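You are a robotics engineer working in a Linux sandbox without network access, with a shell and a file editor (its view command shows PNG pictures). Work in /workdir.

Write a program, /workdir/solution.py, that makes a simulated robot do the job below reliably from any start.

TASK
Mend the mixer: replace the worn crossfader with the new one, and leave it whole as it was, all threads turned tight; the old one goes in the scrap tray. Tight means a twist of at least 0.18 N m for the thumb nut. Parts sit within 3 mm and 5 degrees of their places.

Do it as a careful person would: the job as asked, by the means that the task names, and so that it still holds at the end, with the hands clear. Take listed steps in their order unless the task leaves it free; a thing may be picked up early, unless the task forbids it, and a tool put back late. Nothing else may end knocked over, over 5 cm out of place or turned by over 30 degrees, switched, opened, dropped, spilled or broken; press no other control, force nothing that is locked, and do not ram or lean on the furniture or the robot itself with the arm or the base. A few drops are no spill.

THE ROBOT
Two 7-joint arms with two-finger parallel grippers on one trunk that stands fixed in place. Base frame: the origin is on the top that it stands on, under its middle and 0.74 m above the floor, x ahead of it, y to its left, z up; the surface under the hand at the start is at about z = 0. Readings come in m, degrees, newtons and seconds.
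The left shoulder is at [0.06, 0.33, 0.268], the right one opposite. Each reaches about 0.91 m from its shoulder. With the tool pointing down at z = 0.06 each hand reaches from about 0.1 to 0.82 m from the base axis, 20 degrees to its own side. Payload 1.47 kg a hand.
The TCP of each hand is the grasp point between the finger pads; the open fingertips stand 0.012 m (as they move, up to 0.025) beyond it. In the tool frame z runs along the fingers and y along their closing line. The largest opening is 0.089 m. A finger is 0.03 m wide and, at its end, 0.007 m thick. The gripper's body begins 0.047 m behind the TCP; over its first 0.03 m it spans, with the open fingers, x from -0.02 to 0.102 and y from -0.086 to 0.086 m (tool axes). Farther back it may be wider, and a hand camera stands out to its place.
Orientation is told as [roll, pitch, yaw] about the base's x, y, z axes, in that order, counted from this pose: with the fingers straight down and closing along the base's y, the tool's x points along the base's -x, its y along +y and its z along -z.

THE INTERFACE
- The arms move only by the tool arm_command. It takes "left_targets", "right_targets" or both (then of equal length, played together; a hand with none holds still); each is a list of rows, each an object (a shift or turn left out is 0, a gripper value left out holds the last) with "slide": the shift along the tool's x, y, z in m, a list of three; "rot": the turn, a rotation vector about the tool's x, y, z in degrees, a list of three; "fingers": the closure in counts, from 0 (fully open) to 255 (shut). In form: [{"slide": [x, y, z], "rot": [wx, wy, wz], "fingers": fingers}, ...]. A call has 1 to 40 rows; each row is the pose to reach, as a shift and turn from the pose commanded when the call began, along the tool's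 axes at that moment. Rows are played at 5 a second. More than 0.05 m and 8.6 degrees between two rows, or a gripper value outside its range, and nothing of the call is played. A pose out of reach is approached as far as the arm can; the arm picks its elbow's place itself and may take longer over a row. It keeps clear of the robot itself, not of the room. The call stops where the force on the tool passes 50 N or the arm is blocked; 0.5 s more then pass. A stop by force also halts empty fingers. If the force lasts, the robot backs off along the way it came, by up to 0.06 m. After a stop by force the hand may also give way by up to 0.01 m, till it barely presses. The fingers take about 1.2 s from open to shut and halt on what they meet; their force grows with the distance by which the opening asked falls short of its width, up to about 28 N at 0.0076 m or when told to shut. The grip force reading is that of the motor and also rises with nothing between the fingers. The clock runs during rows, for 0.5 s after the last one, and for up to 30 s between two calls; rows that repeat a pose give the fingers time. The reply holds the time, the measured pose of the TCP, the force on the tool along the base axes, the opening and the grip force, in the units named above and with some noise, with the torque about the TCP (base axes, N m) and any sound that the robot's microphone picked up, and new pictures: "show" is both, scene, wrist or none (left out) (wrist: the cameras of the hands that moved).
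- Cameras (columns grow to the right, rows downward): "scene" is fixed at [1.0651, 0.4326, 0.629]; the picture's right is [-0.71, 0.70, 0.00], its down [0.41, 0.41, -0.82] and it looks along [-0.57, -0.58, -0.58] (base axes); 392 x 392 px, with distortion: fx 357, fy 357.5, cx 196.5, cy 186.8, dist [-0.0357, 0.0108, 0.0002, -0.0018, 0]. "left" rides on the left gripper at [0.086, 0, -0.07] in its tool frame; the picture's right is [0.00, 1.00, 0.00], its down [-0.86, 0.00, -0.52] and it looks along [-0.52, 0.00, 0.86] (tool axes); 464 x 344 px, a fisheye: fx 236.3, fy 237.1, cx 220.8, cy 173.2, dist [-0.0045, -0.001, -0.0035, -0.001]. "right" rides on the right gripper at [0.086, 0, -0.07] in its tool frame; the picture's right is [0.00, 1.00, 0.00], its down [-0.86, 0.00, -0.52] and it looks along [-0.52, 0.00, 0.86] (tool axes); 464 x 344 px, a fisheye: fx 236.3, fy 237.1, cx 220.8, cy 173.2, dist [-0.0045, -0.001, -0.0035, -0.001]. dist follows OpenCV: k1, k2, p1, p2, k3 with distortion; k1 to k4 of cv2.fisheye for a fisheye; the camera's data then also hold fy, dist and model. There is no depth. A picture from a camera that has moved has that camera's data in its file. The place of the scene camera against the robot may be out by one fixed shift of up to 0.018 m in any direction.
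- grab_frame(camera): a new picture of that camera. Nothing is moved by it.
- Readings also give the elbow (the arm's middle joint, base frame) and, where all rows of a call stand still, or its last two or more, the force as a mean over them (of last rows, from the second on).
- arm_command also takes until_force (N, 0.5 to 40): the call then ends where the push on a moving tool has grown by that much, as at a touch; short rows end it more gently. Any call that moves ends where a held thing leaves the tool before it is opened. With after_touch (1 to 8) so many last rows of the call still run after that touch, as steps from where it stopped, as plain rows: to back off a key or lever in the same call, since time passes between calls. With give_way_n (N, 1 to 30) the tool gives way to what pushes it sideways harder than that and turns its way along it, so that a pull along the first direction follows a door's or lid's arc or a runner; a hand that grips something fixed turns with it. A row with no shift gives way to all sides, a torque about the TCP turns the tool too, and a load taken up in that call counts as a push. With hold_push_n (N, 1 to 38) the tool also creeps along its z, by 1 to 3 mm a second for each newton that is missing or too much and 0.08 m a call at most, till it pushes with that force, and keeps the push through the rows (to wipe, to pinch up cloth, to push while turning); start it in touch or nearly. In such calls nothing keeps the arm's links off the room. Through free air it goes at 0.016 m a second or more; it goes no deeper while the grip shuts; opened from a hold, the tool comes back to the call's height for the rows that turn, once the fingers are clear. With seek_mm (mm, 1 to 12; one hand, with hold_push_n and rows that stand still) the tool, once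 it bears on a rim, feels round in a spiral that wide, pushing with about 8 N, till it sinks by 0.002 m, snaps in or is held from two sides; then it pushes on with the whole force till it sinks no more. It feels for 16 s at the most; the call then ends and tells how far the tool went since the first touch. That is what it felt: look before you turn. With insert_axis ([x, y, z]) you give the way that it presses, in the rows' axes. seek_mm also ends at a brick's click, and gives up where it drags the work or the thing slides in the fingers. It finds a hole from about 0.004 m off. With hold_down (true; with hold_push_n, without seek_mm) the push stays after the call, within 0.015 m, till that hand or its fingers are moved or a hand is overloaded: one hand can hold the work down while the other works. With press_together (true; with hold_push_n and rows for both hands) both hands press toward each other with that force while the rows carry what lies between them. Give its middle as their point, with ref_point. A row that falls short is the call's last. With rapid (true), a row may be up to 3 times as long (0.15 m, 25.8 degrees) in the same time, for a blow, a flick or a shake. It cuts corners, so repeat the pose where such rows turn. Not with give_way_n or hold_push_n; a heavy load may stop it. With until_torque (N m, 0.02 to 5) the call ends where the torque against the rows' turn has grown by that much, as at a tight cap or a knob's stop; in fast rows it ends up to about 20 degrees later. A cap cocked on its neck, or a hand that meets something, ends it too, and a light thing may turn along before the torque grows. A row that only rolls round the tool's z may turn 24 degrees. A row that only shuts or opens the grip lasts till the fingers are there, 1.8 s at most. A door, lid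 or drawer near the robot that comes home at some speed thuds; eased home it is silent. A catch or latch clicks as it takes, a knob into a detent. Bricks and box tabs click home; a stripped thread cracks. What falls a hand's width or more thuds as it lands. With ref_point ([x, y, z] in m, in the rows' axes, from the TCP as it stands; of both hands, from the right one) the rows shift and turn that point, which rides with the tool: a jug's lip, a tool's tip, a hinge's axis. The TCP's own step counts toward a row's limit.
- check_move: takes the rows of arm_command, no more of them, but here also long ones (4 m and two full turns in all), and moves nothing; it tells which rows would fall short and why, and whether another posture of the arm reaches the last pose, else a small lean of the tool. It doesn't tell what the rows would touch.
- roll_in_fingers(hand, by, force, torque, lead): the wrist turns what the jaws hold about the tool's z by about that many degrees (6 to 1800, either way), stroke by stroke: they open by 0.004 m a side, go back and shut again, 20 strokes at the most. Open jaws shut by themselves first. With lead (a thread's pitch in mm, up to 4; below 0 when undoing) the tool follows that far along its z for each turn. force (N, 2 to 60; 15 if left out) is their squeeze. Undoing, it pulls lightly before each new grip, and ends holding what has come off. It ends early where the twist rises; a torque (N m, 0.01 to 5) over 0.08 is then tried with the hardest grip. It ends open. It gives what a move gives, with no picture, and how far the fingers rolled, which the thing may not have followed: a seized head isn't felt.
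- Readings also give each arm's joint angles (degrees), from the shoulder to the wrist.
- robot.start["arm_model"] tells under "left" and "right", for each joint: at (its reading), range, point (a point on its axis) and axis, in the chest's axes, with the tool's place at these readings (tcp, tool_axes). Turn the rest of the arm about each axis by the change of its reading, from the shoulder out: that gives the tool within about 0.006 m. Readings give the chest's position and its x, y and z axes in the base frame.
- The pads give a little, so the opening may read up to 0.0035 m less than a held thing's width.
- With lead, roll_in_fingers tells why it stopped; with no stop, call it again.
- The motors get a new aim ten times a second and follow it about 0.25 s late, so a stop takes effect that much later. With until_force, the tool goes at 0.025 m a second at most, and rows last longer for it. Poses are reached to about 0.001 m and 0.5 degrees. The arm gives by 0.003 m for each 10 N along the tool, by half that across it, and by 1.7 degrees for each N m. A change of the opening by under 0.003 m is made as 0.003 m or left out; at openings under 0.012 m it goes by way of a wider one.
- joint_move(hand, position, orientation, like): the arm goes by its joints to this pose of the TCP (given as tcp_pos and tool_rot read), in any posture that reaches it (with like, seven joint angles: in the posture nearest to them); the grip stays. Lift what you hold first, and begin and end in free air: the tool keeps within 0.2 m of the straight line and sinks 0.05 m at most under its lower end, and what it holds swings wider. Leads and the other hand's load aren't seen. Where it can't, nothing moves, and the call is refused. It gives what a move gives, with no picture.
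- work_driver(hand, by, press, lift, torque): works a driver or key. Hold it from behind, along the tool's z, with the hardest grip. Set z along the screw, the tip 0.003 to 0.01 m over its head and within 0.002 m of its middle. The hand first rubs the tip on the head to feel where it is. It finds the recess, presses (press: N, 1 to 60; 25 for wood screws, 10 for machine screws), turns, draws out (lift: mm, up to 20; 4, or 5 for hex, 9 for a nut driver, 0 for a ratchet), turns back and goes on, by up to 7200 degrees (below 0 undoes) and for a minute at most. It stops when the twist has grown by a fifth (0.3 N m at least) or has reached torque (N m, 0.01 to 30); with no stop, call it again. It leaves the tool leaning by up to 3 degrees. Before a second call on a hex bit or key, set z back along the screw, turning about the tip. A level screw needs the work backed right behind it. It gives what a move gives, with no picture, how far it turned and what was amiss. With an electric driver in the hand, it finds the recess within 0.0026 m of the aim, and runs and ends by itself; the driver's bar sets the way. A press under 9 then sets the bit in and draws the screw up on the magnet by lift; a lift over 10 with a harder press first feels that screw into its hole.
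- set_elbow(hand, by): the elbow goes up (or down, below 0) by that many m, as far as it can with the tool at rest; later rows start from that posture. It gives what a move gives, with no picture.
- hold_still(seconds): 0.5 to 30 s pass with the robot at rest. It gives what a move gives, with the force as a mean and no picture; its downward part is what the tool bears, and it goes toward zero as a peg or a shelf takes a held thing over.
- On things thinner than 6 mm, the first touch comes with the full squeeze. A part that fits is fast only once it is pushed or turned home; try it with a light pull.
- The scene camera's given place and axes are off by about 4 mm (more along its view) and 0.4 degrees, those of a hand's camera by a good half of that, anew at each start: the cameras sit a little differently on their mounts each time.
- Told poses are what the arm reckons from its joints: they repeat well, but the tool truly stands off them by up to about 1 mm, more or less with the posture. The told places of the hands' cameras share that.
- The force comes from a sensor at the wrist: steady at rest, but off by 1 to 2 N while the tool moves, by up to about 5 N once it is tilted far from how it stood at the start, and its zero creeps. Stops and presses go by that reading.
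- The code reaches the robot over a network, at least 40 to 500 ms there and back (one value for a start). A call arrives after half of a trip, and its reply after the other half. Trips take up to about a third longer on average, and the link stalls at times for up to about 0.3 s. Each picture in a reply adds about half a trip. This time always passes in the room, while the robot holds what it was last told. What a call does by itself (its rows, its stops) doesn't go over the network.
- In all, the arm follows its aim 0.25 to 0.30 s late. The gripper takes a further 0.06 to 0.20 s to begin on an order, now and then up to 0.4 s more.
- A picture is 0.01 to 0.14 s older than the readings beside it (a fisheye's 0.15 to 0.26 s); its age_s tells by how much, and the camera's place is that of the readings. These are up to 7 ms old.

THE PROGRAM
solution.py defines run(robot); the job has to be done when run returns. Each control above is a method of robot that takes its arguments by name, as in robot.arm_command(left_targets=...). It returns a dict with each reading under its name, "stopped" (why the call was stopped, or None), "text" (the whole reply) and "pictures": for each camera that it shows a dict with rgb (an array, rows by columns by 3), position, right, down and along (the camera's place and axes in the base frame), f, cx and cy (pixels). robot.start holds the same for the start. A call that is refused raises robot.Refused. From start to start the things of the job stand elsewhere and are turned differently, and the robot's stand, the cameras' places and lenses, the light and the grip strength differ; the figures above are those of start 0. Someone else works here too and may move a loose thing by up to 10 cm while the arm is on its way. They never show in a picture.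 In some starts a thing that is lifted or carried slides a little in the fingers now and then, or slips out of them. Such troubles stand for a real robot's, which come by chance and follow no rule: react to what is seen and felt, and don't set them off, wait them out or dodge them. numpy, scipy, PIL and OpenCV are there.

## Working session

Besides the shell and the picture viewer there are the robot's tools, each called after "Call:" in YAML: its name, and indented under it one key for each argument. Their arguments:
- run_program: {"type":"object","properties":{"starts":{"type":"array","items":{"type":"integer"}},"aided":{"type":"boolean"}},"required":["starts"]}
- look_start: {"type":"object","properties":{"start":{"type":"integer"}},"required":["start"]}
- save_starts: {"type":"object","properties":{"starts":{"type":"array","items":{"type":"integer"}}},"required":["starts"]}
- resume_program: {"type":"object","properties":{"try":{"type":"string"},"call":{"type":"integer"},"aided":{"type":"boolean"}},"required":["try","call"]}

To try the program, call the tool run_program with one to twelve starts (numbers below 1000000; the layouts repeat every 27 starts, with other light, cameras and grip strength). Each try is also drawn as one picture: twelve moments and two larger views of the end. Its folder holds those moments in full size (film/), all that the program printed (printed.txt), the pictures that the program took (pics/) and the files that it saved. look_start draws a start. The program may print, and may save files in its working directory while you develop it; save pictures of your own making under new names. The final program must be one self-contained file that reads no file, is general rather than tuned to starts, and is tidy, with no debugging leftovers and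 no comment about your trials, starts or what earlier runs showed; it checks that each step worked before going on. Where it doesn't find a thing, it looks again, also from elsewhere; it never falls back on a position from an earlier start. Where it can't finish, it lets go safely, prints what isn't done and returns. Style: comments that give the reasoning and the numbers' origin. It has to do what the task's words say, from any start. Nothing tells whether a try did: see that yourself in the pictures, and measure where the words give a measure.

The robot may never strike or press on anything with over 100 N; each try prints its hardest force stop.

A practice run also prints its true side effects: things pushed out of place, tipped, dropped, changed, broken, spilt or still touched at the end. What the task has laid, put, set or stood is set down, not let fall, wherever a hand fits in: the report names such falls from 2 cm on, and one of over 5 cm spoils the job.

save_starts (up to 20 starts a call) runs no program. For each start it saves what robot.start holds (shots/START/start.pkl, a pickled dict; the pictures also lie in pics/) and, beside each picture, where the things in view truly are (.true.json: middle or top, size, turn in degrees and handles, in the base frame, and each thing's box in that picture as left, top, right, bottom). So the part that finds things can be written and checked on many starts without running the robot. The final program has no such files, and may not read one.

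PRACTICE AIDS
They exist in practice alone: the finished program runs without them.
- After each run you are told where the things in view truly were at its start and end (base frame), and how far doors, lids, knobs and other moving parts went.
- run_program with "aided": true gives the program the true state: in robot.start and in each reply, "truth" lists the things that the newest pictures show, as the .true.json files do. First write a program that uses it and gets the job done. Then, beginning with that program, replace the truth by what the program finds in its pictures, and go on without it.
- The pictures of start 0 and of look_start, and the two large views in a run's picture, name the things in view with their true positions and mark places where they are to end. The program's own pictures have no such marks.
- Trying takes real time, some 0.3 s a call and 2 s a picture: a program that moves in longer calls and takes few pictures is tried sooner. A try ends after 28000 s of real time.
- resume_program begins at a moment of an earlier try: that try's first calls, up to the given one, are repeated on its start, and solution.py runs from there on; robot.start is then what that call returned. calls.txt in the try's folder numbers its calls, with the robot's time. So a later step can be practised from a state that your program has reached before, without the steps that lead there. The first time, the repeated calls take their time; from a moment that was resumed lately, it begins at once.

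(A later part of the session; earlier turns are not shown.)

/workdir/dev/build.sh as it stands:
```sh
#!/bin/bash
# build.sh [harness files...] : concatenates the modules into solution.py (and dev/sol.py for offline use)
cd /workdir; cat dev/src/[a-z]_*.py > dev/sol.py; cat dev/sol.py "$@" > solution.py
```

```bash
cd /workdir; cat dev/src/f_scene.py
```

```text
# ------------------------------------------------------- knowing the scene, moving in it

class Scene:
    """Where everything is, how to look at it, and how to get a hand there."""

    def __init__(self, robot):
        self.robot = robot
        self.arms = {side: Arm(robot, side) for side in SHOULDER}
        self.tints = {name: table_tint(p['rgb']) for name, p in robot.start['pictures'].items()}
        self.caps = [Cap('crossfader cap', 'red', at(*SOCKET, 86.5, 90))]
        self.caps += [Cap('channel fader cap', 'black', at(x, y, 86.5)) for x, y in CHANNELS]
        self.nuts = [Nut('thumb nut', 'brass', at(x, y, DECK + 7.5)) for x, y in STUDS]
        self.plate = Plate('fader plate', 'shade', PLATE_SEAT)
        self.worn = Fader('worn crossfader', 'brown', at(*SOCKET, BOARD + 11))
        self.new = Fader('new crossfader', 'blue', self.worn.seat)
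        self.new.fitted = False
        self.parts = [*self.caps, *self.nuts, self.plate, self.worn, self.new]
        self.mixer = self.tray = self.block = self.leaflet = None
        self.overviews = []

    def other(self, arm):
        return self.arms['right' if arm.side == 'left' else 'left']

    def set_mixer(self, T):
        self.mixer = T
        for part in self.parts:
            if part.fitted:
                part.T = T @ part.seat

    def things(self, *without):
        """What stands about, less the given parts and those in a hand."""
        without += tuple(arm.held for arm in self.arms.values())
        fixed = ((MIXER, self.mixer), (TRAY, self.tray), (BLOCK, self.block), (LEAFLET, self.leaflet))
        loose = [(part.shape, part.T) for part in self.parts if part not in without]
        return union(shape.moved(T) for shape, T in (*fixed, *loose) if T is not None)

    def obstacles(self, *without):
        return self.things(*without) + STAND + TABLE

    # ---- moving

    def workable(self, arm, T, opening, obstacles, lift=30):
        """Can the hand work at T, come there along its fingers, and lift from there?"""
        here = Posture(arm.side, T)
        return (here.possible() and Posture(arm.side, raised(T, lift)).possible(slack=7)
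                and here.shape(opening).gap(obstacles) > 0.5
                and Posture(arm.side, backed(T, 25)).shape(opening).gap(obstacles) > 0.5)

    def route(self, arm, goal, opening):
        """The lowest way up, across and down that keeps clear of everything, or None."""
        obstacles = self.obstacles() + self.other(arm).shape()
        load = arm.held.shape.moved(inv(arm.grip.tool)) if arm.held else Shape()
        start, step = arm.aim, 28 if arm.held else 42

        def room(T):
            posture = Posture(arm.side, T)
            if not 200 < posture.stretch < REACH + 10:
                return -99
            return (posture.shape(max(opening, arm.width)) + load.moved(T)).gap(obstacles)

        def over(T, level):  # drawn in towards the shoulder where it would be out of reach
            T = raised(T, level - T[2, 3])
            inward = unit((SHOULDER[arm.side] - T[:3, 3]) * (1, 1, 0))
            return pose(inward * 1.3 * max(Posture(arm.side, T).stretch - REACH - 5, 0)) @ T

        spin = Posture(arm.side, start).spin
        spin += 360 * round((arm.last_joint - spin) / 360)
        twist, ends = spin - Posture(arm.side, goal).spin, [(T, room(T)) for T in (start, goal)]
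        for margin, extra in product((16, 6), (0, 20, 45, 80, 130, 190, 260)):
            a, b = (over(T, max(start[2, 3], goal[2, 3]) + extra) for T in (start, goal))
            path = line(a, b, step, twist)
            if apart(start, a) > 1:  # the arm lags, so a corner is held for a row
                path = line(start, a, step) + [a] + path
            if apart(b, goal) > 1:
                path += [b] + line(b, goal, step)
            if all(room(T) > min([margin] + [gap - 2 for end, gap in ends if apart(T, end) < 45])
                   for T in path):
                return path
        return None

    def travel(self, arm, goal, opening=None):
        width = arm.width if opening is None else opening
        path = self.route(arm, goal, width)
        if path is None and not self.other(arm).held and self.retire(self.other(arm)):
            path = self.route(arm, goal, width)
        if path is None:
            raise Trouble(f'no free way for the {arm.side} hand')
        if arm.play(path, opening):
            raise Trouble(f'the {arm.side} hand was stopped on its way')
        if apart(arm.T, goal) > 3:
            arm.move(goal)
        arm.lift_elbow()

    def retire(self, arm):
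        """Takes a hand high up to its own side; tells whether it had to move."""
        sign = np.sign(SHOULDER[arm.side][1])
        rest = pose((340, sign * 500, 380)) @ tool_axes(180)
        if arm.pressing:
            arm.pressing = False
            arm.move(raised(arm.aim, 35), 8)
        if apart(arm.T, rest) < 10:
            return False
        path = self.route(arm, rest, arm.width)
        if path is None or arm.play(path):
            raise Trouble(f'the {arm.side} hand cannot draw back')
        arm.lift_elbow()
        return True

    def use(self, arm):
        """Gives one hand the table to itself."""
        if not (self.other(arm).pressing or self.other(arm).held):
            self.retire(self.other(arm))
        if arm.pressing:
            self.retire(arm)
        return arm

    # ---- looking

    def view(self, camera, picture=None):
        picture = picture or self.robot.grab_frame(camera=camera)['pictures'][camera]
        mount = self.arms[camera].mount if camera in self.arms else np.eye(4)
        return View(picture, mount, self.tints[camera], union(a.shape() for a in self.arms.values()))

    def look(self, arm, point, distance, like=None, slant=12):
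        """Takes a picture from above a point, the tool turned as much like `like` as it can.

        The point lies under the camera rather than under the fingers, out of their shadow.
        """
        like = arm.aim if like is None else like
        obstacles, options = self.obstacles(), []
        for axes in [pose(axes=like[:3, :3])] + [
                tool_axes(yaw, tilt) for yaw in range(0, 360, 15) for tilt in (0, 15, 30, 45)]:
            lean = np.degrees(np.arcsin(axes[2, 0]))
            sight = turn(Y, -slant - max(lean, 0) / 2)[:3, 2]
            for more in (0, 40, 90):
                T = pose(point - apply(axes, CAMERA + (distance + more) * sight)) @ axes
                posture = Posture(arm.side, T)
                if posture.possible():
                    options.append((posture.effort() / 3 + norm(rotvec(inv(like) @ T)) + more, posture))
        for _, posture in sorted(options, key=lambda option: option[0]):
            if posture.shape(arm.width).gap(obstacles) > 20:
                self.travel(arm, posture.T)
                return self.view(arm.side)
        raise Trouble(f'the {arm.side} hand cannot get a view')

    def nearest(self, point):
        return min(self.arms.values(), key=lambda arm: norm(point[:2] - SHOULDER[arm.side][:2]))

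    def overview(self, x=430, y=380):
        """Pictures of the whole table: from each hand, high over its side, and the fixed camera."""
        views = []
        for arm in self.arms.values():
            sign = np.sign(SHOULDER[arm.side][1])
            if not arm.held:
                self.travel(arm, pose((x, sign * y, 380)) @ tool_axes(180 - sign * 10, 22), OPEN)
                views.append(self.view(arm.side))
        return views + [self.view('scene')]

    def survey(self):
        """Finds all that stands on the table, to a centimetre or so."""
        views = [self.view(name, picture) for name, picture in self.robot.start['pictures'].items()]
        for arm in self.arms.values():  # nothing on the table is taller than the leaflet
            arm.move(raised(arm.aim, max(380 - arm.aim[2, 3], 0)), 40)
            arm.lift_elbow()
        for x, y in ((430, 380), (300, 220), (520, 150)):
            views += self.overview(x, y)
            self.overviews = views
            if self.find_things(views):
                first = self.nearest(apply(self.mixer, (*SOCKET, 0)))
                self.calibrate(first)
                return self.calibrate(self.other(first))
        raise GiveUp('the mixer, the tray and the new crossfader were not all to be seen')

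    def find_things(self, views):
        def best(pattern, step, yaws, least):
            score, T = sweep(views, pattern, (450, 0), 600, step, yaws, things=known, count=1)[0]
            return T if score > least else None

        known = Shape()
        self.leaflet = best(LEAFLET_PATTERN, 10, np.arange(0, 360, 4), 0)
        mixer = best(CLOSED_PATTERN, 8, np.arange(0, 360, 5), 0.7)
        if mixer is None:
            return False
        self.set_mixer(mixer)
        known = MIXER.moved(mixer) + LEAFLET.moved(self.leaflet)
        self.tray = best(TRAY_PATTERN, 6, np.arange(0, 180, 6), 0.8)
        self.block = best(BLOCK_PATTERN, 6, np.arange(0, 180, 10), 0.8)
        new = best(self.new.pattern(), 6, np.arange(0, 180, 15), 0.5)
        if new is not None:
            self.new.T = self.new.lying(*new[:3, 3], yaw_of(new), self.new.rests[0])
        return self.tray is not None and new is not None

    def fit_mixer(self, views, T, **options):
        closed = self.plate.fitted
        on_it = MIXER + union(part.shape.moved(part.seat) for part in self.parts if part.fitted)
        return fit(views, lambda view, T: CLOSED_EDGES if closed else OPEN_EDGES, T,
                   things=on_it.moved, **options)

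    def find_mixer(self, views, radius):
        """Searches about the mixer's last place; gives its pose, or None."""
        pattern = CLOSED_PATTERN if self.plate.fitted else OPEN_PATTERN
        yaws = yaw_of(self.mixer) + np.arange(-radius, radius + 1, 6) / 3
        for _, T in sweep(views, pattern, self.mixer[:3, 3], radius, 4, yaws, count=2):
            T, share, count, _ = self.fit_mixer(views, T)
            if share > 0.4 and count > 40:
                return T
        return None

    def calibrate(self, arm):
        """Learns how the camera sits on this hand, from the mixer seen from several sides."""
        second = self.other(arm).calibrated  # then the mixer's place is already known well
        middle = apply(self.mixer, (0, -45, DECK))
        facing = 180 + np.degrees(np.arctan2(*(middle - SHOULDER[arm.side])[1::-1]))
        views = [self.look(self.use(arm), middle, 215, tool_axes(facing + yaw), slant=22)
                 for yaw in ((60, -60) if second else (75, -75, 0))]
        T = self.find_mixer(views, 120)
        if T is not None:
            known = second and apart(T, self.mixer) < 8
            T, share, _, mount = self.fit_mixer(views, self.mixer if known else T, mount=True,
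                                                spread=(0.3, 0.3, 0, 0, 0, 0.2) if known else LEVEL)
        if T is None or share < 0.6:
            raise Trouble('the mixer is not to be made out')
        arm.mount, arm.calibrated = arm.mount @ mount, True
        self.set_mixer(T)
        self.overviews += views

    def mixer_in_sight(self, arm):
        """Fits the mixer to what the hand sees from where it is; tells whether that worked."""
        T, share, count, _ = self.fit_mixer([self.view(arm.side)], self.mixer,
                                            spread=(2, 2, 0, 0, 0, 0.7), radii=(6, 4, 2.5, 2))
        if share > 0.55 and count > 25:
            self.set_mixer(T)
            return True
        return False

    def locate_mixer(self, arm, like=None):
        for distance in (200, 300):
            view = self.look(self.use(arm), apply(self.mixer, (0, -55, DECK)), distance, like, slant=22)
            T, share, count, _ = self.fit_mixer([view], self.mixer)
            if share < 0.6 or count < 50:
                T = self.find_mixer([view], 130)
            if T is not None:
                return self.set_mixer(T)
        raise Trouble('the mixer is not to be made out')

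    def locate_tray(self, arm):
        for distance in (250, 380):
            view = self.look(arm, self.tray[:3, 3], distance, slant=18)
            score, T = sweep([view], TRAY_PATTERN, self.tray[:3, 3], 140, 3, np.arange(0, 180, 4),
                             things=MIXER.moved(self.mixer), count=1)[0]
            if score > 0.3:
                self.tray = T
            if score > 0.65:
                return
        raise Trouble('the scrap tray is not to be made out')

    def floor_at(self, point):
        """The height of what a loose part would lie on there."""
        def within(T, length, width):
            return T is not None and np.all(np.abs(apply(inv(T), point)[:2]) < (length / 2, width / 2))

        if within(self.mixer, 200, 270):
            return DECK if self.plate.fitted or apply(inv(self.mixer), point)[1] > 11 else BOARD
        return TRAY_FLOOR if within(self.tray, 150, 110) else 14 if within(self.block, 100, 50) else 0

    def candidates(self, part, views, centre, radius):
        """Where the views show something of the part's colour and size, best first."""
        others = [p.T for p in self.parts if p is not part and p.T is not None and p.colour == part.colour]
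        if part.colour == 'brass':
            others += [self.mixer @ nut.seat for nut in self.nuts if not self.plate.fitted]
        yaws = np.arange(0, 360 if part is self.plate else 180, 8) if part.half[0] > 20 else [0]
        found = []
        for floor in {0, DECK, DECK if self.plate.fitted else BOARD}:
            hiding = LEAFLET.moved(self.leaflet) + (Shape() if floor else MIXER.moved(self.mixer))
            for score, T in sweep(views, part.pattern(), centre, radius, max(2, radius / 100), yaws,
                                  floor, hiding, count=5):
                level = self.floor_at(T[:3, 3])
                if (score > 0.35 and abs(level - floor) < 15
                        and all(norm((T - other)[:2, 3]) > 14 for other in others)):
                    found.append((score, raised(T, level - floor)))
        return [T for _, T in sorted(found, key=lambda item: -item[0])]

    def recognise(self, part, views, starts):
        """Fits the part from each starting pose; gives the best as (score, pose)."""
        things, results = self.things(part), [(0, None)]
        for T in starts:
            T, share, count, _ = fit(views, part.outline, T, part.colour, (6, 6, 0, 0, 0, 25),
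                                     lambda T: things, (6, 4, 2.5, 2))
            if count > 12:
                results.append((share + np.mean([part.marks(view, T) for view in views]), T))
        return max(results, key=lambda result: result[0])

    def find(self, part, arm, like=None):
        """Looks closely where the part was last; if it is not there, farther and farther about."""
        def search(place):
            view = self.look(self.use(arm), place, part.distance, like, part.distance / 12)
            score, T = self.recognise(part, [view], [part.T] if part.settled else [])
            if score < 0.85:
                near = self.candidates(part, [view], place, 60)[:2]
                yaws = (0, 180) if part.half[0] > 20 else (0, 45, 90, 135)
                score, T = self.recognise(part, [view], [
                    part.lying(*T[:3, 3], yaw_of(T) + yaw, rest)
                    for T in near for rest in part.rests for yaw in yaws])
            if score > 0.7:
                part.T, part.settled = T, True
            return score > 0.7

        last = part.T[:3, 3]
        if search(last):
            return
        part.settled = False
        for wide in (False, True):
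            views = self.overview() if wide else [self.look(arm, last, 330, like, slant=22)]
            for T in self.candidates(part, views, (450, 0) if wide else last, 600 if wide else 200)[:3]:
                arm = self.nearest(T[:3, 3])
                if search(T[:3, 3] + 10 * Z):
                    return
        raise Trouble(f'the {part.name} is not to be found')

    def check_hold(self, arm):
        """Sees whether a large part has slid in the fingers: along them, across, or by turning."""
        part, view = arm.held, self.view(arm.side)
        view.T = inv(arm.T) @ view.T
        view.screen = gripper_shape(round(arm.width))
        T, share, count, _ = fit([view], part.outline, inv(arm.grip.tool), part.colour, (3, 0.5, 3, 0.3, 4, 0.5))
        if share > 0.6 and count > 20:
            arm.grip.tool = inv(T)
            part.T = arm.T @ T
```

```bash
cd /workdir; cat dev/src/g_job.py
```

```text
# --------------------------------------------------------------------------- the job

TIGHT = 0.26  # the 0.18 asked for, with room for the sensor's noise and zero
PUSH = 30  # to click a part home; at about 35 N it would slide in the fingers


class Job(Scene):

    def __init__(self, robot):
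        super().__init__(robot)
        self.plate_place = None

    def holder(self, part):
        return next((arm for arm in self.arms.values() if arm.held is part), None)

    # ---- choosing

    def choices(self, part, T, usable=None, arms=None):
        """The hands and grips that can take the part at T, the easiest first."""
        obstacles, options = self.obstacles(part), []
        for arm, grip in product(arms or self.arms.values(), part.grips(T)):
            posture = Posture(arm.side, T @ grip.tool)
            if posture.possible():
                options.append((posture.effort() + posture.stretch / 40, arm, grip))
        for _, arm, grip in sorted(options, key=lambda option: option[0]):
            if (self.workable(arm, T @ grip.tool, grip.opening, obstacles)
                    and (usable is None or usable(arm, grip))):
                yield arm, grip

    def first_workable(self, arm, grip, part, poses, lift=30):
        obstacles = self.obstacles(part)
        return next((T for T in poses if self.workable(arm, T @ grip.tool, grip.opening, obstacles, lift)), None)

    def seat_for(self, arm, grip, part):
        """The part's pose on the mixer that this grip can reach, or None."""
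        if (part.seat @ grip.tool)[2, 2] > -0.8:
            return None
        return self.first_workable(arm, grip, part, [self.mixer @ part.seat @ turn(Z, a) for a in part.yaws])

    def tray_spot(self, arm, grip):
        """A pose of the worn fader in the tray that this grip can reach, or None."""
        poses = [self.tray @ self.worn.lying(x, y, TRAY_FLOOR, yaw, turn(X, lean))
                 for x, y in ((0, 0), (15, 0), (-15, 0), (0, 18), (0, -18))
                 for lean in (90, 270, 0, 15, -15) for yaw in (0, 180)]
        return self.first_workable(arm, grip, self.worn, poses, lift=45)

    def stroke(self, arm, grip, nut):
        """The widest range of the nut's yaw that this grip can turn it through."""
        obstacles, seat = self.obstacles(nut), self.mixer @ nut.seat
        free = [self.workable(arm, seat @ turn(Z, a) @ grip.tool, grip.opening, obstacles, lift=20)
                for a in range(0, 360, 10)]
        runs = [(next((n for n in range(36) if not free[(i + n) % 36]), 28), i) for i in range(36)]
        length, first = max(runs)
        return 10 * first, 10 * (first + min(length, 28) - 1)

    def nut_grip(self, nut):
        """The hand and tilt that turn a nut fastest. Only an upright tool can simply roll."""
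        options = []
        for arm in self.arms.values():
            for tilt in (0, 8, 16, 24, 32):
                grip = nut.grip(np.eye(4), 0, tilt)
                low, high = self.stroke(arm, grip, nut)
                if high - low >= 60:  # a new grip takes some 4 s
                    seconds = 4 / (high - low) + 0.4 / (ROW_TURN if tilt else ROW_ROLL)
                    stretch = Posture(arm.side, nut.T @ turn(Z, (low + high) / 2) @ grip.tool).stretch
                    options.append((seconds + stretch / 1e5 + tilt / 2000, arm, grip))
                    if high - low > 200:
                        break
        if not options:
            raise GiveUp('no hand can turn a thumb nut')
        return min(options, key=lambda option: option[0])[1:]

    def parking(self, arm, grip, part, T, accept=None):
        """A free place on the table, as near as may be, for a part that is held as at T."""
        xs, ys = np.arange(0, 900, 10), np.arange(-700, 700, 10)
        things = self.things(part)
        if part is not self.plate and self.plate.fitted and self.plate_place is not None:
            things += self.plate.shape.moved(self.plate_place)
        table = plan_view(self.overviews, ['table'], xs, ys, 0, self.things())['table'] > 0
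        cells = np.array(list(product(xs, ys, [10])), float)
        # Room to the table's edge and to other things; the tall ones need more, for the hand.
        room = np.minimum.reduce([
            10 * cv2.distanceTransform(np.pad(table, 1).astype(np.uint8), cv2.DIST_L2, 5)[1:-1, 1:-1].ravel(),
            things.depth(cells), (things + STAND).depth(cells + 60 * Z) - 25])
        need = 90 if part is self.plate else part.half[0] + 32
        away = norm(cells[:, :2] - SHOULDER[arm.side][:2], axis=1)
        cost = norm(cells[:, :2] - T[:2, 3], axis=1) + 3 * np.maximum(away - 630, 0) - np.minimum(room - need, 20)
        order = [i for i in np.argsort(cost) if room[i] > need and 230 < away[i] < 690]
        rest = part.rest_of(T)
        yaw, obstacles = yaw_of(T @ inv(rest)), things + STAND + TABLE
        for i in order[:600:2]:
            for by in sorted(range(-180, 180, 15), key=abs):
                spot = part.lying(*cells[i, :2], 0, yaw + by, rest)
                if part is self.plate:
                    rim = np.rint((apply(spot, PLATE_EDGES[::4, :3])[:, :2] - (xs[0], ys[0])) / 10).astype(int)
                    if np.take(room, rim @ (len(ys), 1), mode='clip').min() < 15:
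                        continue
                if (Posture(arm.side, spot @ grip.tool).possible(slack=-12)
                        and self.workable(arm, spot @ grip.tool, grip.opening, obstacles, lift=90)
                        and (accept is None or accept(spot))):
                    return spot
        return None

    def meeting(self, giver, grip, part, usable):
        """Where in the air the other hand can take a fader over: (its pose, the new grip), or None."""
        taker, obstacles = self.other(giver), self.obstacles(part)
        held = gripper_shape(round(grip.opening)).moved(grip.tool)
        takes = [take for rest in part.rests for take in part.grips(rest)
                 if take.width in (18, 76) and take.width != grip.width
                 and min(gripper_shape(round(take.opening)).moved(backed(take.tool, back)).gap(held)
                         for back in (0, 30)) > 3]
        takes = sorted((take for take in takes if usable(taker, take)), key=lambda take: abs(take.tilt))[:3]
        for take, z in product(takes, (90, 130, 180, 240, 320)):
            options = []
            for yaw, roll in product(range(0, 360, 15), (45, -45, 32, -32, 58, -58)):
                axes = turn(Z, yaw) @ turn(X, roll)
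                ways = [(axes @ g.tool)[:3, 2] for g in (grip, take)]
                # The hands point down and towards each other.
                if max(way[2] for way in ways) > -0.4 or ways[0][1] * SHOULDER[giver.side][1] > -60:
                    continue
                for x, y in product(range(250, 700, 70), range(-280, 281, 70)):
                    T = pose((x, y, z)) @ axes
                    pair = [Posture(giver.side, T @ grip.tool)]
                    if pair[0].possible(slack=-12):
                        pair.append(Posture(taker.side, T @ take.tool))
                        if pair[1].possible(slack=-12):
                            options.append((sum(p.effort() for p in pair) + self.floor_at(T[:3, 3]), T))
            for _, T in sorted(options, key=lambda option: option[0]):
                ends = [Posture(arm.side, backed(T @ g.tool, back))
                        for back in (0, 70) for arm, g in ((giver, grip), (taker, take))]
                if all(end.possible() and end.shape(OPEN).gap(obstacles) > 18 for end in ends):
                    return T, take
        return None

    # ---- taking and putting

    def grasp(self, arm, grip, part, T=None):
        """Closes the fingers on a part that stands at T."""
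        T = part.T if T is None else T
        goal = T @ grip.tool
        self.approach(arm, grip, part, T)
        if arm.move(goal, 5, until_force=6):
            raise Trouble(f'the fingers met something at the {part.name}')
        arm.play([SHUT])
        if not -3.5 < arm.width - grip.width < 2.5:
            raise Trouble(f'the fingers did not close on the {part.name}')
        # The fingers centre it and set it straight; along them it lies where it was seen.
        missed = (inv(goal) @ arm.T)[:3, 3] * (1, 0, 1)
        return Grip(grip.tool @ pose(missed), grip.width, grip.tilt)

    def approach(self, arm, grip, part, T):
        goal = backed(T @ grip.tool, 34)
        if apart(arm.aim, goal) > 6:
            self.travel(arm, goal, grip.opening)
        if part.fitted:
            arm.settle(goal)

    def take(self, arm, grip, part):
        arm.held, arm.grip = part, grip
        part.fitted = part.settled = False

    def fetch(self, part, usable=None):
        """Picks up a loose part with a usable grip, first moving it to where there is one."""
        def choose():
            return (next(self.choices(part, part.T, usable), None), next(self.choices(part, part.T), None))

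        for _ in range(8):
            arm, grip = next(filter(None, choose()), (self.nearest(part.T[:3, 3]), None))
            self.find(part, arm, grip and part.T @ grip.tool)
            good, some = choose()
            if not some:
                raise Trouble(f'no hand can get at the {part.name}')
            if (good or some)[0] is not arm:
                continue
            grip = (good or some)[1]
            self.take(arm, self.grasp(self.use(arm), grip, part), part)
            arm.move(raised(arm.aim, 25), 10)
            if good:
                return arm
            self.park(arm, lambda T: next(self.choices(part, T, usable), None))
        raise Trouble(f'the {part.name} cannot be brought into a usable grip')

    def set_down(self, arm, T, height=25):
        part = arm.held
        self.travel(arm, raised(T @ arm.grip.tool, height))
        met = arm.lower(T @ arm.grip.tool, 10, 3.5)
        if met is None or met > 10:
            raise Trouble(f'the {part.name} does not come to rest where it should')
        part.T, part.settled = pose((part.T - T)[:3, 3] * (1, 1, 0)) @ T, True
        arm.let_go()

    def park(self, arm, accept=None):
        spot = self.parking(arm, arm.grip, arm.held, arm.held.T, accept)
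        if spot is None:
            spot = self.parking(arm, arm.grip, arm.held, arm.held.T)
        if spot is None:
            raise GiveUp(f'there is no room for the {arm.held.name}')
        self.set_down(arm, spot)

    def hand_over(self, giver, usable):
        part, taker = giver.held, self.other(giver)
        plan = self.meeting(giver, giver.grip, part, usable)
        if plan is None:
            self.park(giver)
            raise Trouble(f'the hands cannot meet with the {part.name}')
        T, take = plan
        self.use(giver)
        self.travel(giver, T @ giver.grip.tool)
        giver.settle(T @ giver.grip.tool)
        self.travel(taker, backed(T @ take.tool, 70), take.opening)
        grip = self.grasp(taker, take, part)
        giver.held = giver.grip = None
        self.take(taker, grip, part)
        giver.play([OPEN if giver.width > 60 else giver.width + 20])
        giver.move(backed(giver.aim, 70))
        taker.play([taker.aim])
        self.retire(giver)
        return taker

    def hold_down(self, helper, busy):
        """The mixer weighs less than the pulls need: the other hand presses between the knobs."""
        if helper.pressing and helper.shape().gap(busy) > 8:
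            return True
        if helper.pressing:
            self.retire(helper)
        options = []
        for y, lean, side, roll in product((25, 50, 80), (15, 25, 35, 45, 55), range(0, 360, 20), (0, 90, 180, 270)):
            axes = turn(Z, side) @ turn(Y, lean) @ turn(Z, roll) @ DOWN
            tip = apply(self.mixer, (0, y, PANEL + np.abs(axes[2, :2]) @ (15, 7)))
            posture = Posture(helper.side, backed(pose(tip) @ axes, tip_length(0)))
            if posture.possible():
                options.append((posture.effort() + y / 2, posture))
        obstacles = self.obstacles()
        for _, posture in sorted(options, key=lambda option: option[0]):
            near, above = (Posture(helper.side, raised(posture.T, z)) for z in (5, 35))
            if (above.possible(slack=7) and near.shape(0).gap(obstacles) > 4
                    and min(p.shape(0).gap(busy) for p in (near, above)) > 14
                    and self.route(helper, above.T, 0)):
                self.travel(helper, above.T, SHUT)
                helper.pressing = True
                met = helper.lower(posture.T, 8, 4)
                if met is None or abs(met) > 7:
                    raise Trouble('the mixer is not under the helping hand')
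                free = helper.force[2]
                for _ in range(3):
                    if helper.force[2] - free < 16:
                        helper.move(raised(helper.aim, -(24 - helper.force[2] + free) / 4), 3)
                return True
        return False

    # ---- taking apart

    def pull_off(self, part):
        """Draws a cap, the plate or the worn fader straight up from its seat."""
        arm, grip = next(self.choices(part, part.T), (None, None))
        if arm is None:
            raise GiveUp(f'no hand can get at the {part.name}')
        helper = self.other(arm)
        if helper.pressing and part is self.plate:
            self.retire(helper)
        if not helper.pressing:
            self.locate_mixer(arm, part.T @ grip.tool)
        self.approach(self.use(arm), grip, part, part.T)
        if not self.mixer_in_sight(arm):
            self.retire(helper)
            self.locate_mixer(arm, part.T @ grip.tool)
        if part is not self.plate:
            goal = part.T @ grip.tool
            busy = union(Posture(arm.side, T).shape(grip.opening) for T in (goal, backed(goal, 34), raised(goal, 35)))
            self.hold_down(helper, busy)
        self.take(arm, self.grasp(arm, grip, part), part)
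        start, free = arm.T, arm.force[2]
        arm.play(line(arm.aim, raised(arm.aim, 24), 3), give_way_n=2)
        if free - arm.force[2] > 7:
            arm.move(start, 4)
            part.fitted = True
            arm.let_go()
            raise Trouble(f'the {part.name} does not come off')
        arm.aim = arm.T
        arm.move(raised(start, 42), 10)
        return arm

    def arc(self, nut, grip, start, end, height, climb):
        """Tool poses that turn a nut from one yaw to another while it climbs its thread."""
        n = int(abs(end - start) / (ROW_TURN if grip.tilt else ROW_ROLL)) + 1
        return [raised(nut.T, height + climb * f) @ turn(Z, start + (end - start) * f) @ grip.tool
                for f in np.arange(1, n + 1) / n]

    def unscrew(self, nut):
        arm, grip = self.nut_grip(nut)
        self.retire(self.other(arm))
        low, high = self.stroke(arm, grip, nut)
        self.locate_mixer(arm, nut.T @ turn(Z, low) @ grip.tool)
        self.grasp(arm, grip, nut, nut.T @ turn(Z, low))
        height, climb = 0, nut.pitch * (high - low) / 360
        while height < 12 * nut.pitch:  # twice the thread that the stud has
            if arm.play(self.arc(nut, grip, low, high, height, climb)):
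                raise Trouble('the hand was stopped while undoing a nut')
            height += climb
            if height > 3 * nut.pitch and not arm.tug():
                top = raised(nut.T, height) @ turn(Z, high) @ grip.tool
                if not arm.move(raised(top, 14), 3, until_force=6):
                    nut.thread = height
                    self.take(arm, grip, nut)
                    arm.move(raised(top, 32), 10)
                    return arm
            arm.play([grip.opening] + self.arc(nut, grip, high, low, height, 0) + [SHUT])
            if abs(arm.width - grip.width) > 3:
                raise Trouble('the nut is no longer between the fingers')
        raise Trouble('the nut does not come off')

    def free(self, part):
        """Gets a part into a hand from wherever it is."""
        if part.fitted:
            return self.unscrew(part) if part in self.nuts else self.pull_off(part)
        return self.holder(part) or self.fetch(part)

    def put_aside(self, part):
        if self.plate_place is None:  # the largest part chooses first
            arm, grip = next(self.choices(self.plate, self.plate.T), (None, None))
            self.plate_place = arm and self.parking(arm, grip, self.plate, self.plate.T)
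            if self.plate_place is None:
                raise GiveUp('the plate cannot be reached, or there is no room for it')
        self.park(self.free(part))

    def scrap(self, worn):
        def usable(arm, grip):
            return self.tray_spot(arm, grip) is not None

        arm = self.free(worn)
        if self.other(arm).pressing:
            self.retire(self.other(arm))
        if not usable(arm, arm.grip):
            arm = self.hand_over(arm, usable)
        self.locate_tray(arm)
        spot = self.tray_spot(arm, arm.grip)
        if spot is None:
            raise Trouble('the tray is out of reach')
        self.set_down(arm, spot, 45)

    # ---- putting together

    def offer(self, arm, seat_of):
        """Brings the held part over its seat and lowers it until it touches; gives its goal."""
        part = arm.held
        for looked in (False, True):
            self.travel(arm, raised(seat_of() @ arm.grip.tool, part.entry + 14))
            if part is self.plate or looked or self.mixer_in_sight(arm):
                break
            self.locate_mixer(arm)
        if part.half[0] > 20:
            self.check_hold(arm)
        goal = seat_of() @ arm.grip.tool
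        arm.settle(raised(goal, part.entry + 5))
        arm.lower(goal, 3, 5 if part is self.plate else 3.5)
        return goal

    def push_on(self, part):
        """Fits a cap, the new fader or the plate."""
        def usable(arm, grip):
            return self.seat_for(arm, grip, part) is not None

        def passable(arm, grip):
            return usable(arm, grip) or (grip.width == 76 and self.meeting(arm, grip, part, usable))

        def seat():
            T = self.seat_for(arm, arm.grip, part)
            if T is None:
                raise Trouble(f'the seat of the {part.name} is out of reach')
            return T

        if self.holder(part):  # it would not go on as it was held
            self.park(self.holder(part))
        if part is self.plate:  # once in the hand, it hides the mixer
            self.locate_mixer(self.nearest(self.mixer[:3, 3]))
        arm = self.fetch(part, passable if part is self.new else usable)
        if not usable(arm, arm.grip):
            arm = self.hand_over(arm, usable)
        goal = self.offer(arm, seat)
        home = False
        for attempt in range(3):
            if part is self.plate:
                home = arm.T[2, 3] - goal[2, 3] < 2
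            if not home:
                arm.press(10 if part is self.plate else PUSH, **({'give_way_n': 2} if attempt == 1 else {'seek_mm': 4}))
                home = 'snap' in arm.heard or 'click' in arm.heard
        if not home:
            raise Trouble(f'the {part.name} does not go home')
        arm.let_go()
        part.fitted = True
        self.set_mixer(self.mixer)

    def screw_on(self, nut):
        if self.holder(nut):
            self.park(self.holder(nut))
        nut_T, nut.T = nut.T, self.mixer @ nut.seat
        arm, best = self.nut_grip(nut)
        nut.T = nut_T
        self.fetch(nut, lambda a, grip: a is arm and grip.tilt == best.tilt and grip.tool[2, 2] < -0.8)
        low, high = self.stroke(arm, arm.grip, nut)
        goal = self.offer(arm, lambda: self.mixer @ nut.seat @ turn(Z, high))
        arm.press(5, seek_mm=4)
        height = arm.T[2, 3] - goal[2, 3]
        if abs(height - nut.thread) > 1.8:
            raise Trouble('the nut does not drop onto its stud')
        # The stud has centred the nut, so its axis is now known by touch.
        grip, arm.aim = arm.grip, arm.T
        axis = raised(pose((arm.T - goal)[:3, 3]) @ self.mixer @ nut.seat, -height)
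        self.tighten(arm, grip, nut, axis, low, high, height)
        arm.let_go()
        self.set_mixer(self.mixer)

    def tighten(self, arm, grip, nut, axis, low, high, height):
        def twist():  # about the stud, which a tilted tool's TCP lies beside
            return (arm.torque + np.cross(arm.T[:3, 3] - axis[:3, 3], arm.force) / 1000)[2]

        arm.held, yaw, turned, snug, zero = None, high, 0, False, twist()
        thread = 360 * nut.thread / nut.pitch
        while turned < thread + 720:
            nut.T, nut.fitted = axis, True
            if yaw - low < 15:
                arm.play([grip.opening] + self.arc(nut, grip, yaw, high, height, 0) + [SHUT])
                yaw, zero = high, twist() if not snug else zero
                if abs(arm.width - grip.width) > 3:
                    raise Trouble('the nut is no longer between the fingers')
            by = 5 if snug else yaw - low
            path = self.arc(nut, grip, yaw, yaw - by, height, -nut.pitch * by / 360)
            if turned + by > thread - 300 and not snug:  # slowly where it may come to bear
                path = [T for k in range(0, int(by), 8)
                        for T in self.arc(nut, grip, yaw, yaw - min(k + 8, by), height, -nut.pitch * k / 360)[-1:]]
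            stopped = arm.play(path, **({} if snug else {'until_torque': 0.12}))
            if stopped:
                by = (yaw - yaw_of(inv(axis) @ arm.T @ inv(grip.tool)) + 10) % 360 - 10
            yaw, turned, height = yaw - by, turned + by, height - nut.pitch * by / 360
            if twist() - zero > TIGHT:
                return
            snug = 4 if stopped or twist() - zero > 0.08 else max(snug - 1, 0)
        raise Trouble('the nut does not tighten')

    # ---- the whole

    def recover(self):
        """Brings both hands into free air after trouble."""
        for arm in self.arms.values():
            part = arm.held
            if part and arm.width < arm.grip.width - 5:
                place = part.T[:3, 3]
                part.T = part.lying(*place[:2], self.floor_at(place), yaw_of(part.T), part.rest_of(part.T))
                arm.held = None
            if arm.pressing:
                self.retire(arm)
            elif arm.held:
                arm.move(raised(arm.aim, 30), 8)
            elif arm.T[2, 3] < 300:
                arm.let_go()

    def attempt(self, step, *arguments):
        for tries_left in reversed(range(5)):
            try:
                return step(*arguments)
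            except (Trouble, self.robot.Refused) as trouble:
                if not tries_left:
                    raise GiveUp(trouble)
                print('Trying again:', trouble)
                try:
                    self.recover()
                except Trouble:
                    self.recover()

    def steps(self):
        return ([(f'take off a {part.name}', self.put_aside, part) for part in (*self.caps, *self.nuts)]
                + [('take off the plate', self.put_aside, self.plate),
                   ('put the worn crossfader in the tray', self.scrap, self.worn),
                   ('fit the new crossfader', self.push_on, self.new),
                   ('put the plate back', self.push_on, self.plate)]
                + [('tighten a thumb nut', self.screw_on, nut) for nut in self.nuts]
                + [(f'put a {cap.name} back', self.push_on, cap) for cap in self.caps[::-1]])

    def finish(self):
        """Sets down whatever is still held and draws both hands back."""
        for arm in self.arms.values():
            try:
                if arm.held:
                    self.recover()
                if arm.held:
                    self.park(arm)
                self.retire(arm)
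            except (Trouble, GiveUp, self.robot.Refused) as trouble:
                print(f'The {arm.side} hand is not clear:', trouble)


def run(robot):
    job = Job(robot)
    steps = job.steps()
    try:
        job.attempt(job.survey)
        while steps:
            job.attempt(*steps[0][1:])
            steps.pop(0)
        print('The crossfader is replaced.')
    except GiveUp as reason:
        print(f'Stopped: {reason}. Not done:', '; '.join(name for name, *_ in steps))
    job.finish()
```

```bash
cd /workdir; cat dev/mock.py dev/harness.py dev/x1.py dev/off.py dev/layouts.py v/m.py
```

```text
"""Kinematic stand-in for the robot: checks the planning on every layout without the simulator."""
import sys; sys.path.insert(0,'/workdir/dev')
from off import *
import sol, traceback
class Mock:
    class Refused(Exception): pass
    def __init__(s,n):
        s.start,s.views=start_views(n); s.start=dict(s.start); s.r=dict(s.start); s.T={h:tool(s.start,h) for h in SHOULDER}; s.t=0; s.job=None; s.tz=0; s.calls=0
    def reply(s,h,stopped=None,**kw):
        T=s.T[h]; P=Posture(h,T); r=s.r
        r.update({h+'_tcp_pos':T[:3,3]/1000,h+'_tool_rot':Rotation.from_matrix((T@DOWN)[:3,:3]).as_euler('xyz',degrees=True),h+'_elbow':P.elbow/1000,h+'_joint angles':[0]*6+[P.spin*(1 if h=='left' else -1)]})
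        s.calls+=1; return {**r,'stopped':stopped,**kw}
    def set_elbow(s,hand,by): return s.reply(hand)
    def arm_command(s,left_targets=None,right_targets=None,**o):
        h='left' if left_targets else 'right'; rows=left_targets or right_targets; assert len(rows)<=40
        T0=prev=s.T[h]; s.t+=.8
        for r in rows:
            T=T0@pose(np.multiply(r['slide'],1000))@turn(r['rot']); w=rotvec(inv(prev)@T)
            assert apart(T,prev)<=50 and (norm(w)<=8.6 or (norm(w[:2])<.1 and norm(w)<=24)),(apart(T,prev),w)
            s.t+=max(.2,apart(T,prev)/25 if 'until_force' in o else 0); prev=T
            if 'fingers' in r: s.r[h+'_gripper_width']=max(OPEN*(1-r['fingers']/255),s.stop.get(h,0) if r['fingers']==255 else 0)/1000; s.t+=.6
        s.T[h]=prev; return s.reply(h,heard='snap' if 'hold_push_n' in o else None)
def trial(n,verbose=False):
    L=layout(n); rob=Mock(n); rob.stop={}; job=Job(rob); notes=[]; t0=time.time()
    def survey():
        job.leaflet=tpose(L['leaflet']); job.set_mixer(tpose(L['scratch mixer'])); job.tray=tpose(L['scrap tray'])
        job.block=sweep(rob.views,BLOCK_PATTERN,(500,0),600,6,np.arange(0,180,10),things=job.things())[0][1]
        t=L['new crossfader']; job.new.T=pose(np.multiply(t['centre'],1000)*(1,1,0)+Z*9)@turn(Z,t['yaw'])@turn(X,90)@pose(Z*-6); job.overviews=rob.views
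        for arm in job.arms.values(): arm.move(raised(arm.aim,max(380-arm.aim[2,3],0)),40)
        job.overview(); a=job.nearest(apply(job.mixer,(*SOCKET,0))); job.calibrate(a); job.calibrate(job.other(a)); job.overviews=rob.views
    job.survey=survey; job.view=lambda *a:None
    job.find_mixer=lambda v,r:job.mixer; job.fit_mixer=lambda v,T,**k:(job.mixer,1,99,np.eye(4)); job.check_hold=lambda a:None
    job.recognise=lambda part,v,st:(1,part.T); job.locate_tray=lambda arm:job.look(arm,job.tray[:3,3],250,slant=18)
    g0=job.grasp
    def grasp(arm,grip,part,T=None):
        rob.stop[arm.side]=grip.width; notes.append(f'{arm.side[0].upper()}{grip.tilt or ""}'+('e' if grip.width==76 else 'x' if grip.width==40.5 else '')); return g0(arm,grip,part,T)
    job.grasp=grasp
    def lower(arm,T,beyond,force):
        if arm.held in job.nuts and T[2,3]>70: T=raised(T,4.8)
        arm.move(T,5,until_force=3); return 0
    Arm.lower=lower
    tugs=[0]
    def tug(arm): rob.t+=1.2; n=job.nuts[0] if job.nuts[0].fitted else job.nuts[1]; return arm.T[2,3]<(n.T@n.grip(np.eye(4),0,job.nut_tilt).tool)[2,3]+4.8
    Arm.tug=tug; ng=job.nut_grip
    def nut_grip(n):
        a,g=ng(n); job.nut_tilt=g.tilt; lo,hi=job.stroke(a,g,n); notes.append(f'<{hi-lo}>'); return a,g
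    job.nut_grip=nut_grip
    def tighten(arm,grip,nut,axis,low,high,height): nut.fitted=True; rob.t+=2170*(4/(high-low)+.4/(ROW_TURN if grip.tilt else ROW_ROLL))
    job.tighten=tighten; h0=job.hold_down
    def hold(helper,busy):
        was=helper.pressing and helper.aim; rob.stop[helper.side]=0; f=rob.r
        p0=helper.move; helper.move=lambda T,step=20,**k:None if step==3 else p0(T,step,**k)
        r=h0(helper,busy); del helper.move
        notes.append('NOHELP' if not r else '' if was is helper.aim else f'h{angle(helper.aim[:3,2],-Z):.0f}'); return r
    job.hold_down=hold; ho=job.hand_over
    def hand(g,u): a=ho(g,u); notes.append('@%d,%d,%d'%tuple(a.held.T[:3,3])); return a
    job.hand_over=hand
    try:
        job.survey()
        for name,step,part in job.steps(): notes.append('|'); step(part)
        job.finish(); res='ok'
    except Exception as e:
        res=f'FAIL {type(e).__name__} {e}'
        if verbose or not isinstance(e,(Trouble,GiveUp)): traceback.print_exc(limit=-4)
    print(n,res,f'{rob.t:.0f}s cpu {time.time()-t0:.0f}',' '.join(x for x in notes if x).replace(' | ','|'),flush=True)
    return job
if __name__=='__main__':
    from multiprocessing import Pool
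    ns=[int(a) for a in sys.argv[1:]] or [i for i in range(27) if i!=17]
    if len(ns)==1: trial(ns[0],True)
    else:
        with Pool(2) as p: 
            class _N:
                pass
            def f(n): trial(n)
            import os
        pid=os.fork()
        for n in ns[pid>0::2]: trial(n)
        if pid: os.wait()


# ======================================================================== dev harness
import pickle as _pk, time as _time, traceback as _tb
_LOG = open('log.txt', 'a', buffering=1); _T = [0.0]; _TRUTH = {}; _VIEWS = []
def P(*a): print(f'{_T[0]:4.0f}', *a, file=_LOG)
def _f(v, n=1): return '(' + ' '.join(f'{x:.{n}f}' for x in np.ravel(v)) + ')'
def _p(T): return 'None' if T is None else _f(T[:3, 3]) + f' yaw {yaw_of(T):.1f} up {_f(T[2, :3], 2)}'
def _truth(names=None):
    for t in _TRUTH.get('last') or []:
        if names is None or any(n in t['name'] for n in names):
            P('      TRUE', t['name'], _f(np.multiply(t.get('centre', t.get('top')), 1000), 0), t['yaw'], t.get('tilt'))
class _Proxy:
    def __init__(s, r): s._r = r; s.start = r.start; s.Refused = r.Refused; _TRUTH['last'] = r.start.get('truth'); s.n = 0
    def __getattr__(s, name):
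        fn = getattr(s._r, name)
        def call(**kw):
            s.n += 1
            try: o = fn(**kw)
            except s.Refused as e: P('REFUSED', name, e); raise
            _T[0] = o.get('time', _T[0])
            if o.get('truth'): _TRUTH['last'] = o['truth']
            if name == 'grab_frame': P(f'    #{s.n} picture', kw['camera']); return o
            h = kw.get('hand') or ('left' if 'left_targets' in kw else 'right')
            opts = {k: (v if not isinstance(v, list) else '') for k, v in kw.items() if not k.endswith('targets') and k != 'hand'}
            ex = [(k, v) for k, v in o.items() if k not in ('stopped', 'text', 'time', 'truth', 'pictures', 'taken', 'arm_model') and not k.startswith(('left', 'right', 'chest', 'stopped'))]
            st = (o['stopped'] or '').replace('the force on the tool changed by as much as was asked', 'TOUCH').replace('stopped in ', '').replace(f' ({h} hand)', '')
            if h + '_tcp_pos' in o:
                P(f'    #{s.n}', h[0], name if name != 'arm_command' else f'{len(kw[h + "_targets"])}r', _f(np.multiply(o[h + '_tcp_pos'], 1000)), _f(o[h + '_tool_rot'], 0), 'F' + _f(o[h + '_wrist_force']),
                  'Tz %.2f' % o[h + '_ft_torque'][2], 'w%.1f' % (1000 * o[h + '_gripper_width']), 'j7 %.0f' % o[h + '_joint angles'][6], opts or '', st[:110], ex or '')
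            else: P(name, o['text'])
            return o
        return call
def _show(x):
    if isinstance(x, Arm): return x.side
    if isinstance(x, Part): return x.name
    if isinstance(x, np.ndarray): return _p(x) if x.shape == (4, 4) else _f(x)
    if isinstance(x, Grip): return f'grip(w{x.width:.0f} {_f(x.tool[:3, 3])} z{_f(x.tool[:3, 2], 2)})'
    if isinstance(x, (list, tuple)): return '[' + ', '.join(map(_show, x[:5])) + ']'
    if isinstance(x, float): return f'{x:.2f}'
    if isinstance(x, View): return f'view{getattr(x, "n", "")}'
    return str(x)[:40] if isinstance(x, (int, str, bool, type(None), np.generic)) else type(x).__name__
def _trace(cls, name, after=None, enter=True):
    fn = getattr(cls, name, None)
    if fn is None: return
    def wrapped(self, *a, **k):
        if enter: P('>', name, *map(_show, a))
        try: r = fn(self, *a, **k)
        except Exception as e: P('!', name, type(e).__name__, e); raise
        if after: after(self, a, r)
        return r
    setattr(cls, name, wrapped)
_view0 = Scene.view
def _view(self, camera, picture=None):
    v = _view0(self, camera, picture); v.n = len(_VIEWS)
    _VIEWS.append(dict(cam=camera, t=_T[0], T=v.T.copy(), mount=self.arms[camera].mount if camera in self.arms else np.eye(4), rgb=v.rgb, tint=v.tint, focal=v.focal, centre=v.centre, dist=v.dist, fisheye=v.fisheye,
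                       screen=(v.screen.frames, v.screen.halves, v.screen.pads), truth=_TRUTH.get('last'), mixer=self.mixer, parts=[(p.T, p.fitted) for p in self.parts],
                       tools={s: (a.T, a.width, a.held and self.parts.index(a.held), a.grip and a.grip.tool) for s, a in self.arms.items()}))
    _pk.dump(_VIEWS[-1], open('views.pkl', 'ab')); P('      view', v.n, camera)
    return v
Scene.view = _view
_sweep0 = sweep
def sweep(*a, **k):
    r = _sweep0(*a, **k); P('      sweep', a[1][0][0], *[f'{s:.2f} {_f(T[:3, 3], 0)} {yaw_of(T):.0f};' for s, T in r[:2]]); return r
_trace(Scene, 'fit_mixer', lambda s, a, r: (P('      mixer', _p(r[0])[:-20], f'share {r[1]:.2f} n {r[2]}', _f(r[3][:3, 3]) + _f(rotvec(r[3]), 2) if r[3][0, 3] else ''), _truth(['mixer'])), enter=False)
for _n in ('survey', 'calibrate', 'locate_mixer', 'overview'): _trace(Scene, _n)
_trace(Scene, 'find_things', lambda s, a, r: _truth(['new', 'tray', 'block', 'leaflet', 'mixer']))
def run(robot):
    s = Scene(_Proxy(robot))
    try:
        s.survey()
        a = s.nearest(apply(s.mixer, (0, -60, 0)))
        s.calibrate(a)
        s.locate_mixer(a, tool_axes(200))
        s.look(s.use(s.nearest(s.new.T[:3, 3])), s.new.T[:3, 3], 170)
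        o = robot.check_move(left_targets=[{'slide': [0, 0, -.05]}, {'slide': [-.9, 0, 0]}]); P({k: v for k, v in o.items() if k != 'truth'})
    except Exception: P(_tb.format_exc()); print(_tb.format_exc()[-300:])
import sys,pickle,glob,json,time; sys.path.insert(0,'/workdir/dev')
from sol import *
from layouts import layout
def save(ims,out='/workdir/v/a.png',cols=2):
    h=max(i.shape[0] for i in ims); w=max(i.shape[1] for i in ims)
    W=np.zeros((h*((len(ims)+cols-1)//cols),w*cols,3),np.uint8)
    for k,i in enumerate(ims):
        if i.ndim==2: i=np.dstack([np.uint8(255*np.clip(i,0,1))]*3)
        W[(k//cols)*h:(k//cols)*h+i.shape[0],(k%cols)*w:(k%cols)*w+i.shape[1]]=i
    cv2.imwrite(out,W[...,::-1])
def logs(run): return {e['tag']:e for e in pickle.load(open(f'/workdir/runs/{run}_start0/log.pkl','rb'))}
def tool(r,h): return pose(np.multiply(r[h+'_tcp_pos'],1000),Rotation.from_euler('xyz',r[h+'_tool_rot'],degrees=True).as_matrix())@DOWN
def screen(r): return union(Posture(h,tool(r,h)).shape(r[h+"_gripper_width"]*1000,np.multiply(r[h+"_elbow"],1000)) for h in SHOULDER)
def start_views(s):
    st=pickle.load(open(f'/workdir/shots/{s}/start.pkl','rb'))
    return st,[View(p,np.eye(4),table_tint(p['rgb']),screen(st)) for p in st['pictures'].values()]
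def tpose(t): return at(*np.multiply(t['centre'][:2],1000),0,t['yaw'])
def big(v,sc=2,g=.7): return cv2.resize((255*(v.rgb/255.)**g).astype(np.uint8),None,fx=sc,fy=sc,interpolation=cv2.INTER_CUBIC)
def dots(im,v,P,sc=2,col=(255,0,255),r=18):
    for u,w in v.project(np.array(P)):
        if abs(u)<2000 and abs(w)<2000: cv2.circle(im,(int((u+.5)*sc*16-8),int((w+.5)*sc*16-8)),r,col,-1,cv2.LINE_AA,4)
    return im
STARTS=sorted(int(d.split('/')[-1]) for d in glob.glob('/workdir/shots/*'))
def wrap(a,m=360): return (a+m/2)%m-m/2
import json,pickle,glob,numpy as np
def layout(i):
    T={}
    for j in range(i%27,110,27):
      for f in glob.glob(f'/workdir/shots/{j}/pics/*.true.json'):
        for t in json.load(open(f))['things']:
            T.setdefault(t['name'],t)
    return T
if __name__=='__main__':
  S={'L':np.array([.06,.33]),'R':np.array([.06,-.33])}
  for i in range(27):
    T=layout(i); m=T['scratch mixer']
    a=np.radians(m['yaw']); R=np.array([[np.cos(a),-np.sin(a)],[np.sin(a),np.cos(a)]])
    out=[]
    for n,l in dict(nutA=(-.076,-.092),nutB=(.076,-.092),xf=(0,-.09),cA=(-.046,-.026),cB=(.046,-.026),hdl=(0,-.04)).items():
        p=R@l+m['centre'][:2]
        out.append(f"{n} "+'/'.join('%3d'%(np.linalg.norm(p-s)*1000) for s in S.values()))
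    for n in ['new crossfader','packing block','scrap tray']:
        if n in T: out.append(n[:4]+' '+'/'.join('%3d'%(np.linalg.norm(np.array(T[n]['centre'][:2])-s)*1000) for s in S.values()))
    print('%2d'%i,'%4d'%m['yaw'],' | '.join(out))
import sys
from PIL import Image
# usage: m.py out cols scale files...
out,cols,sc=sys.argv[1],int(sys.argv[2]),float(sys.argv[3])
ims=[Image.open(f).convert('RGB') for f in sys.argv[4:]]
w=int(max(i.width for i in ims)*sc); h=int(max(i.height for i in ims)*sc)
W=Image.new('RGB',(w*cols,h*((len(ims)+cols-1)//cols)))
for k,i in enumerate(ims): W.paste(i.resize((int(i.width*sc),int(i.height*sc)),Image.LANCZOS),((k%cols)*w,(k//cols)*h))
W.save(out)
```

View /workdir/start0/pics/000_scene.png

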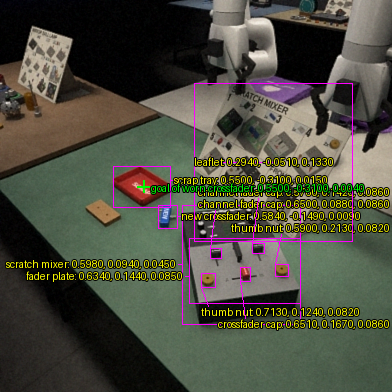

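```bash
cd /workdir; sed -i 's/job.overviews=rob.views/job.overviews=list(rob.views)/g' dev/mock.py; dev/build.sh; OMP_NUM_THREADS=1 timeout 500 python3 dev/mock.py 0
```

```text
0 FAIL Trouble the right hand cannot draw back 84s cpu 3 | h15 L |Traceback (most recent call last):
  File "/workdir/dev/sol.py", line 1405, in pull_off
    self.hold_down(helper, busy)
    ~~~~~~~~~~~~~~^^^^^^^^^^^^^^
  File "/workdir/dev/mock.py", line 53, in hold
    r=h0(helper,busy); del helper.move
  File "/workdir/dev/sol.py", line 1360, in hold_down
    self.retire(helper)
    ~~~~~~~~~~~^^^^^^^^
  File "/workdir/dev/sol.py", line 910, in retire
    raise Trouble(f'the {arm.side} hand cannot draw back')
sol.Trouble: the right hand cannot draw back
```

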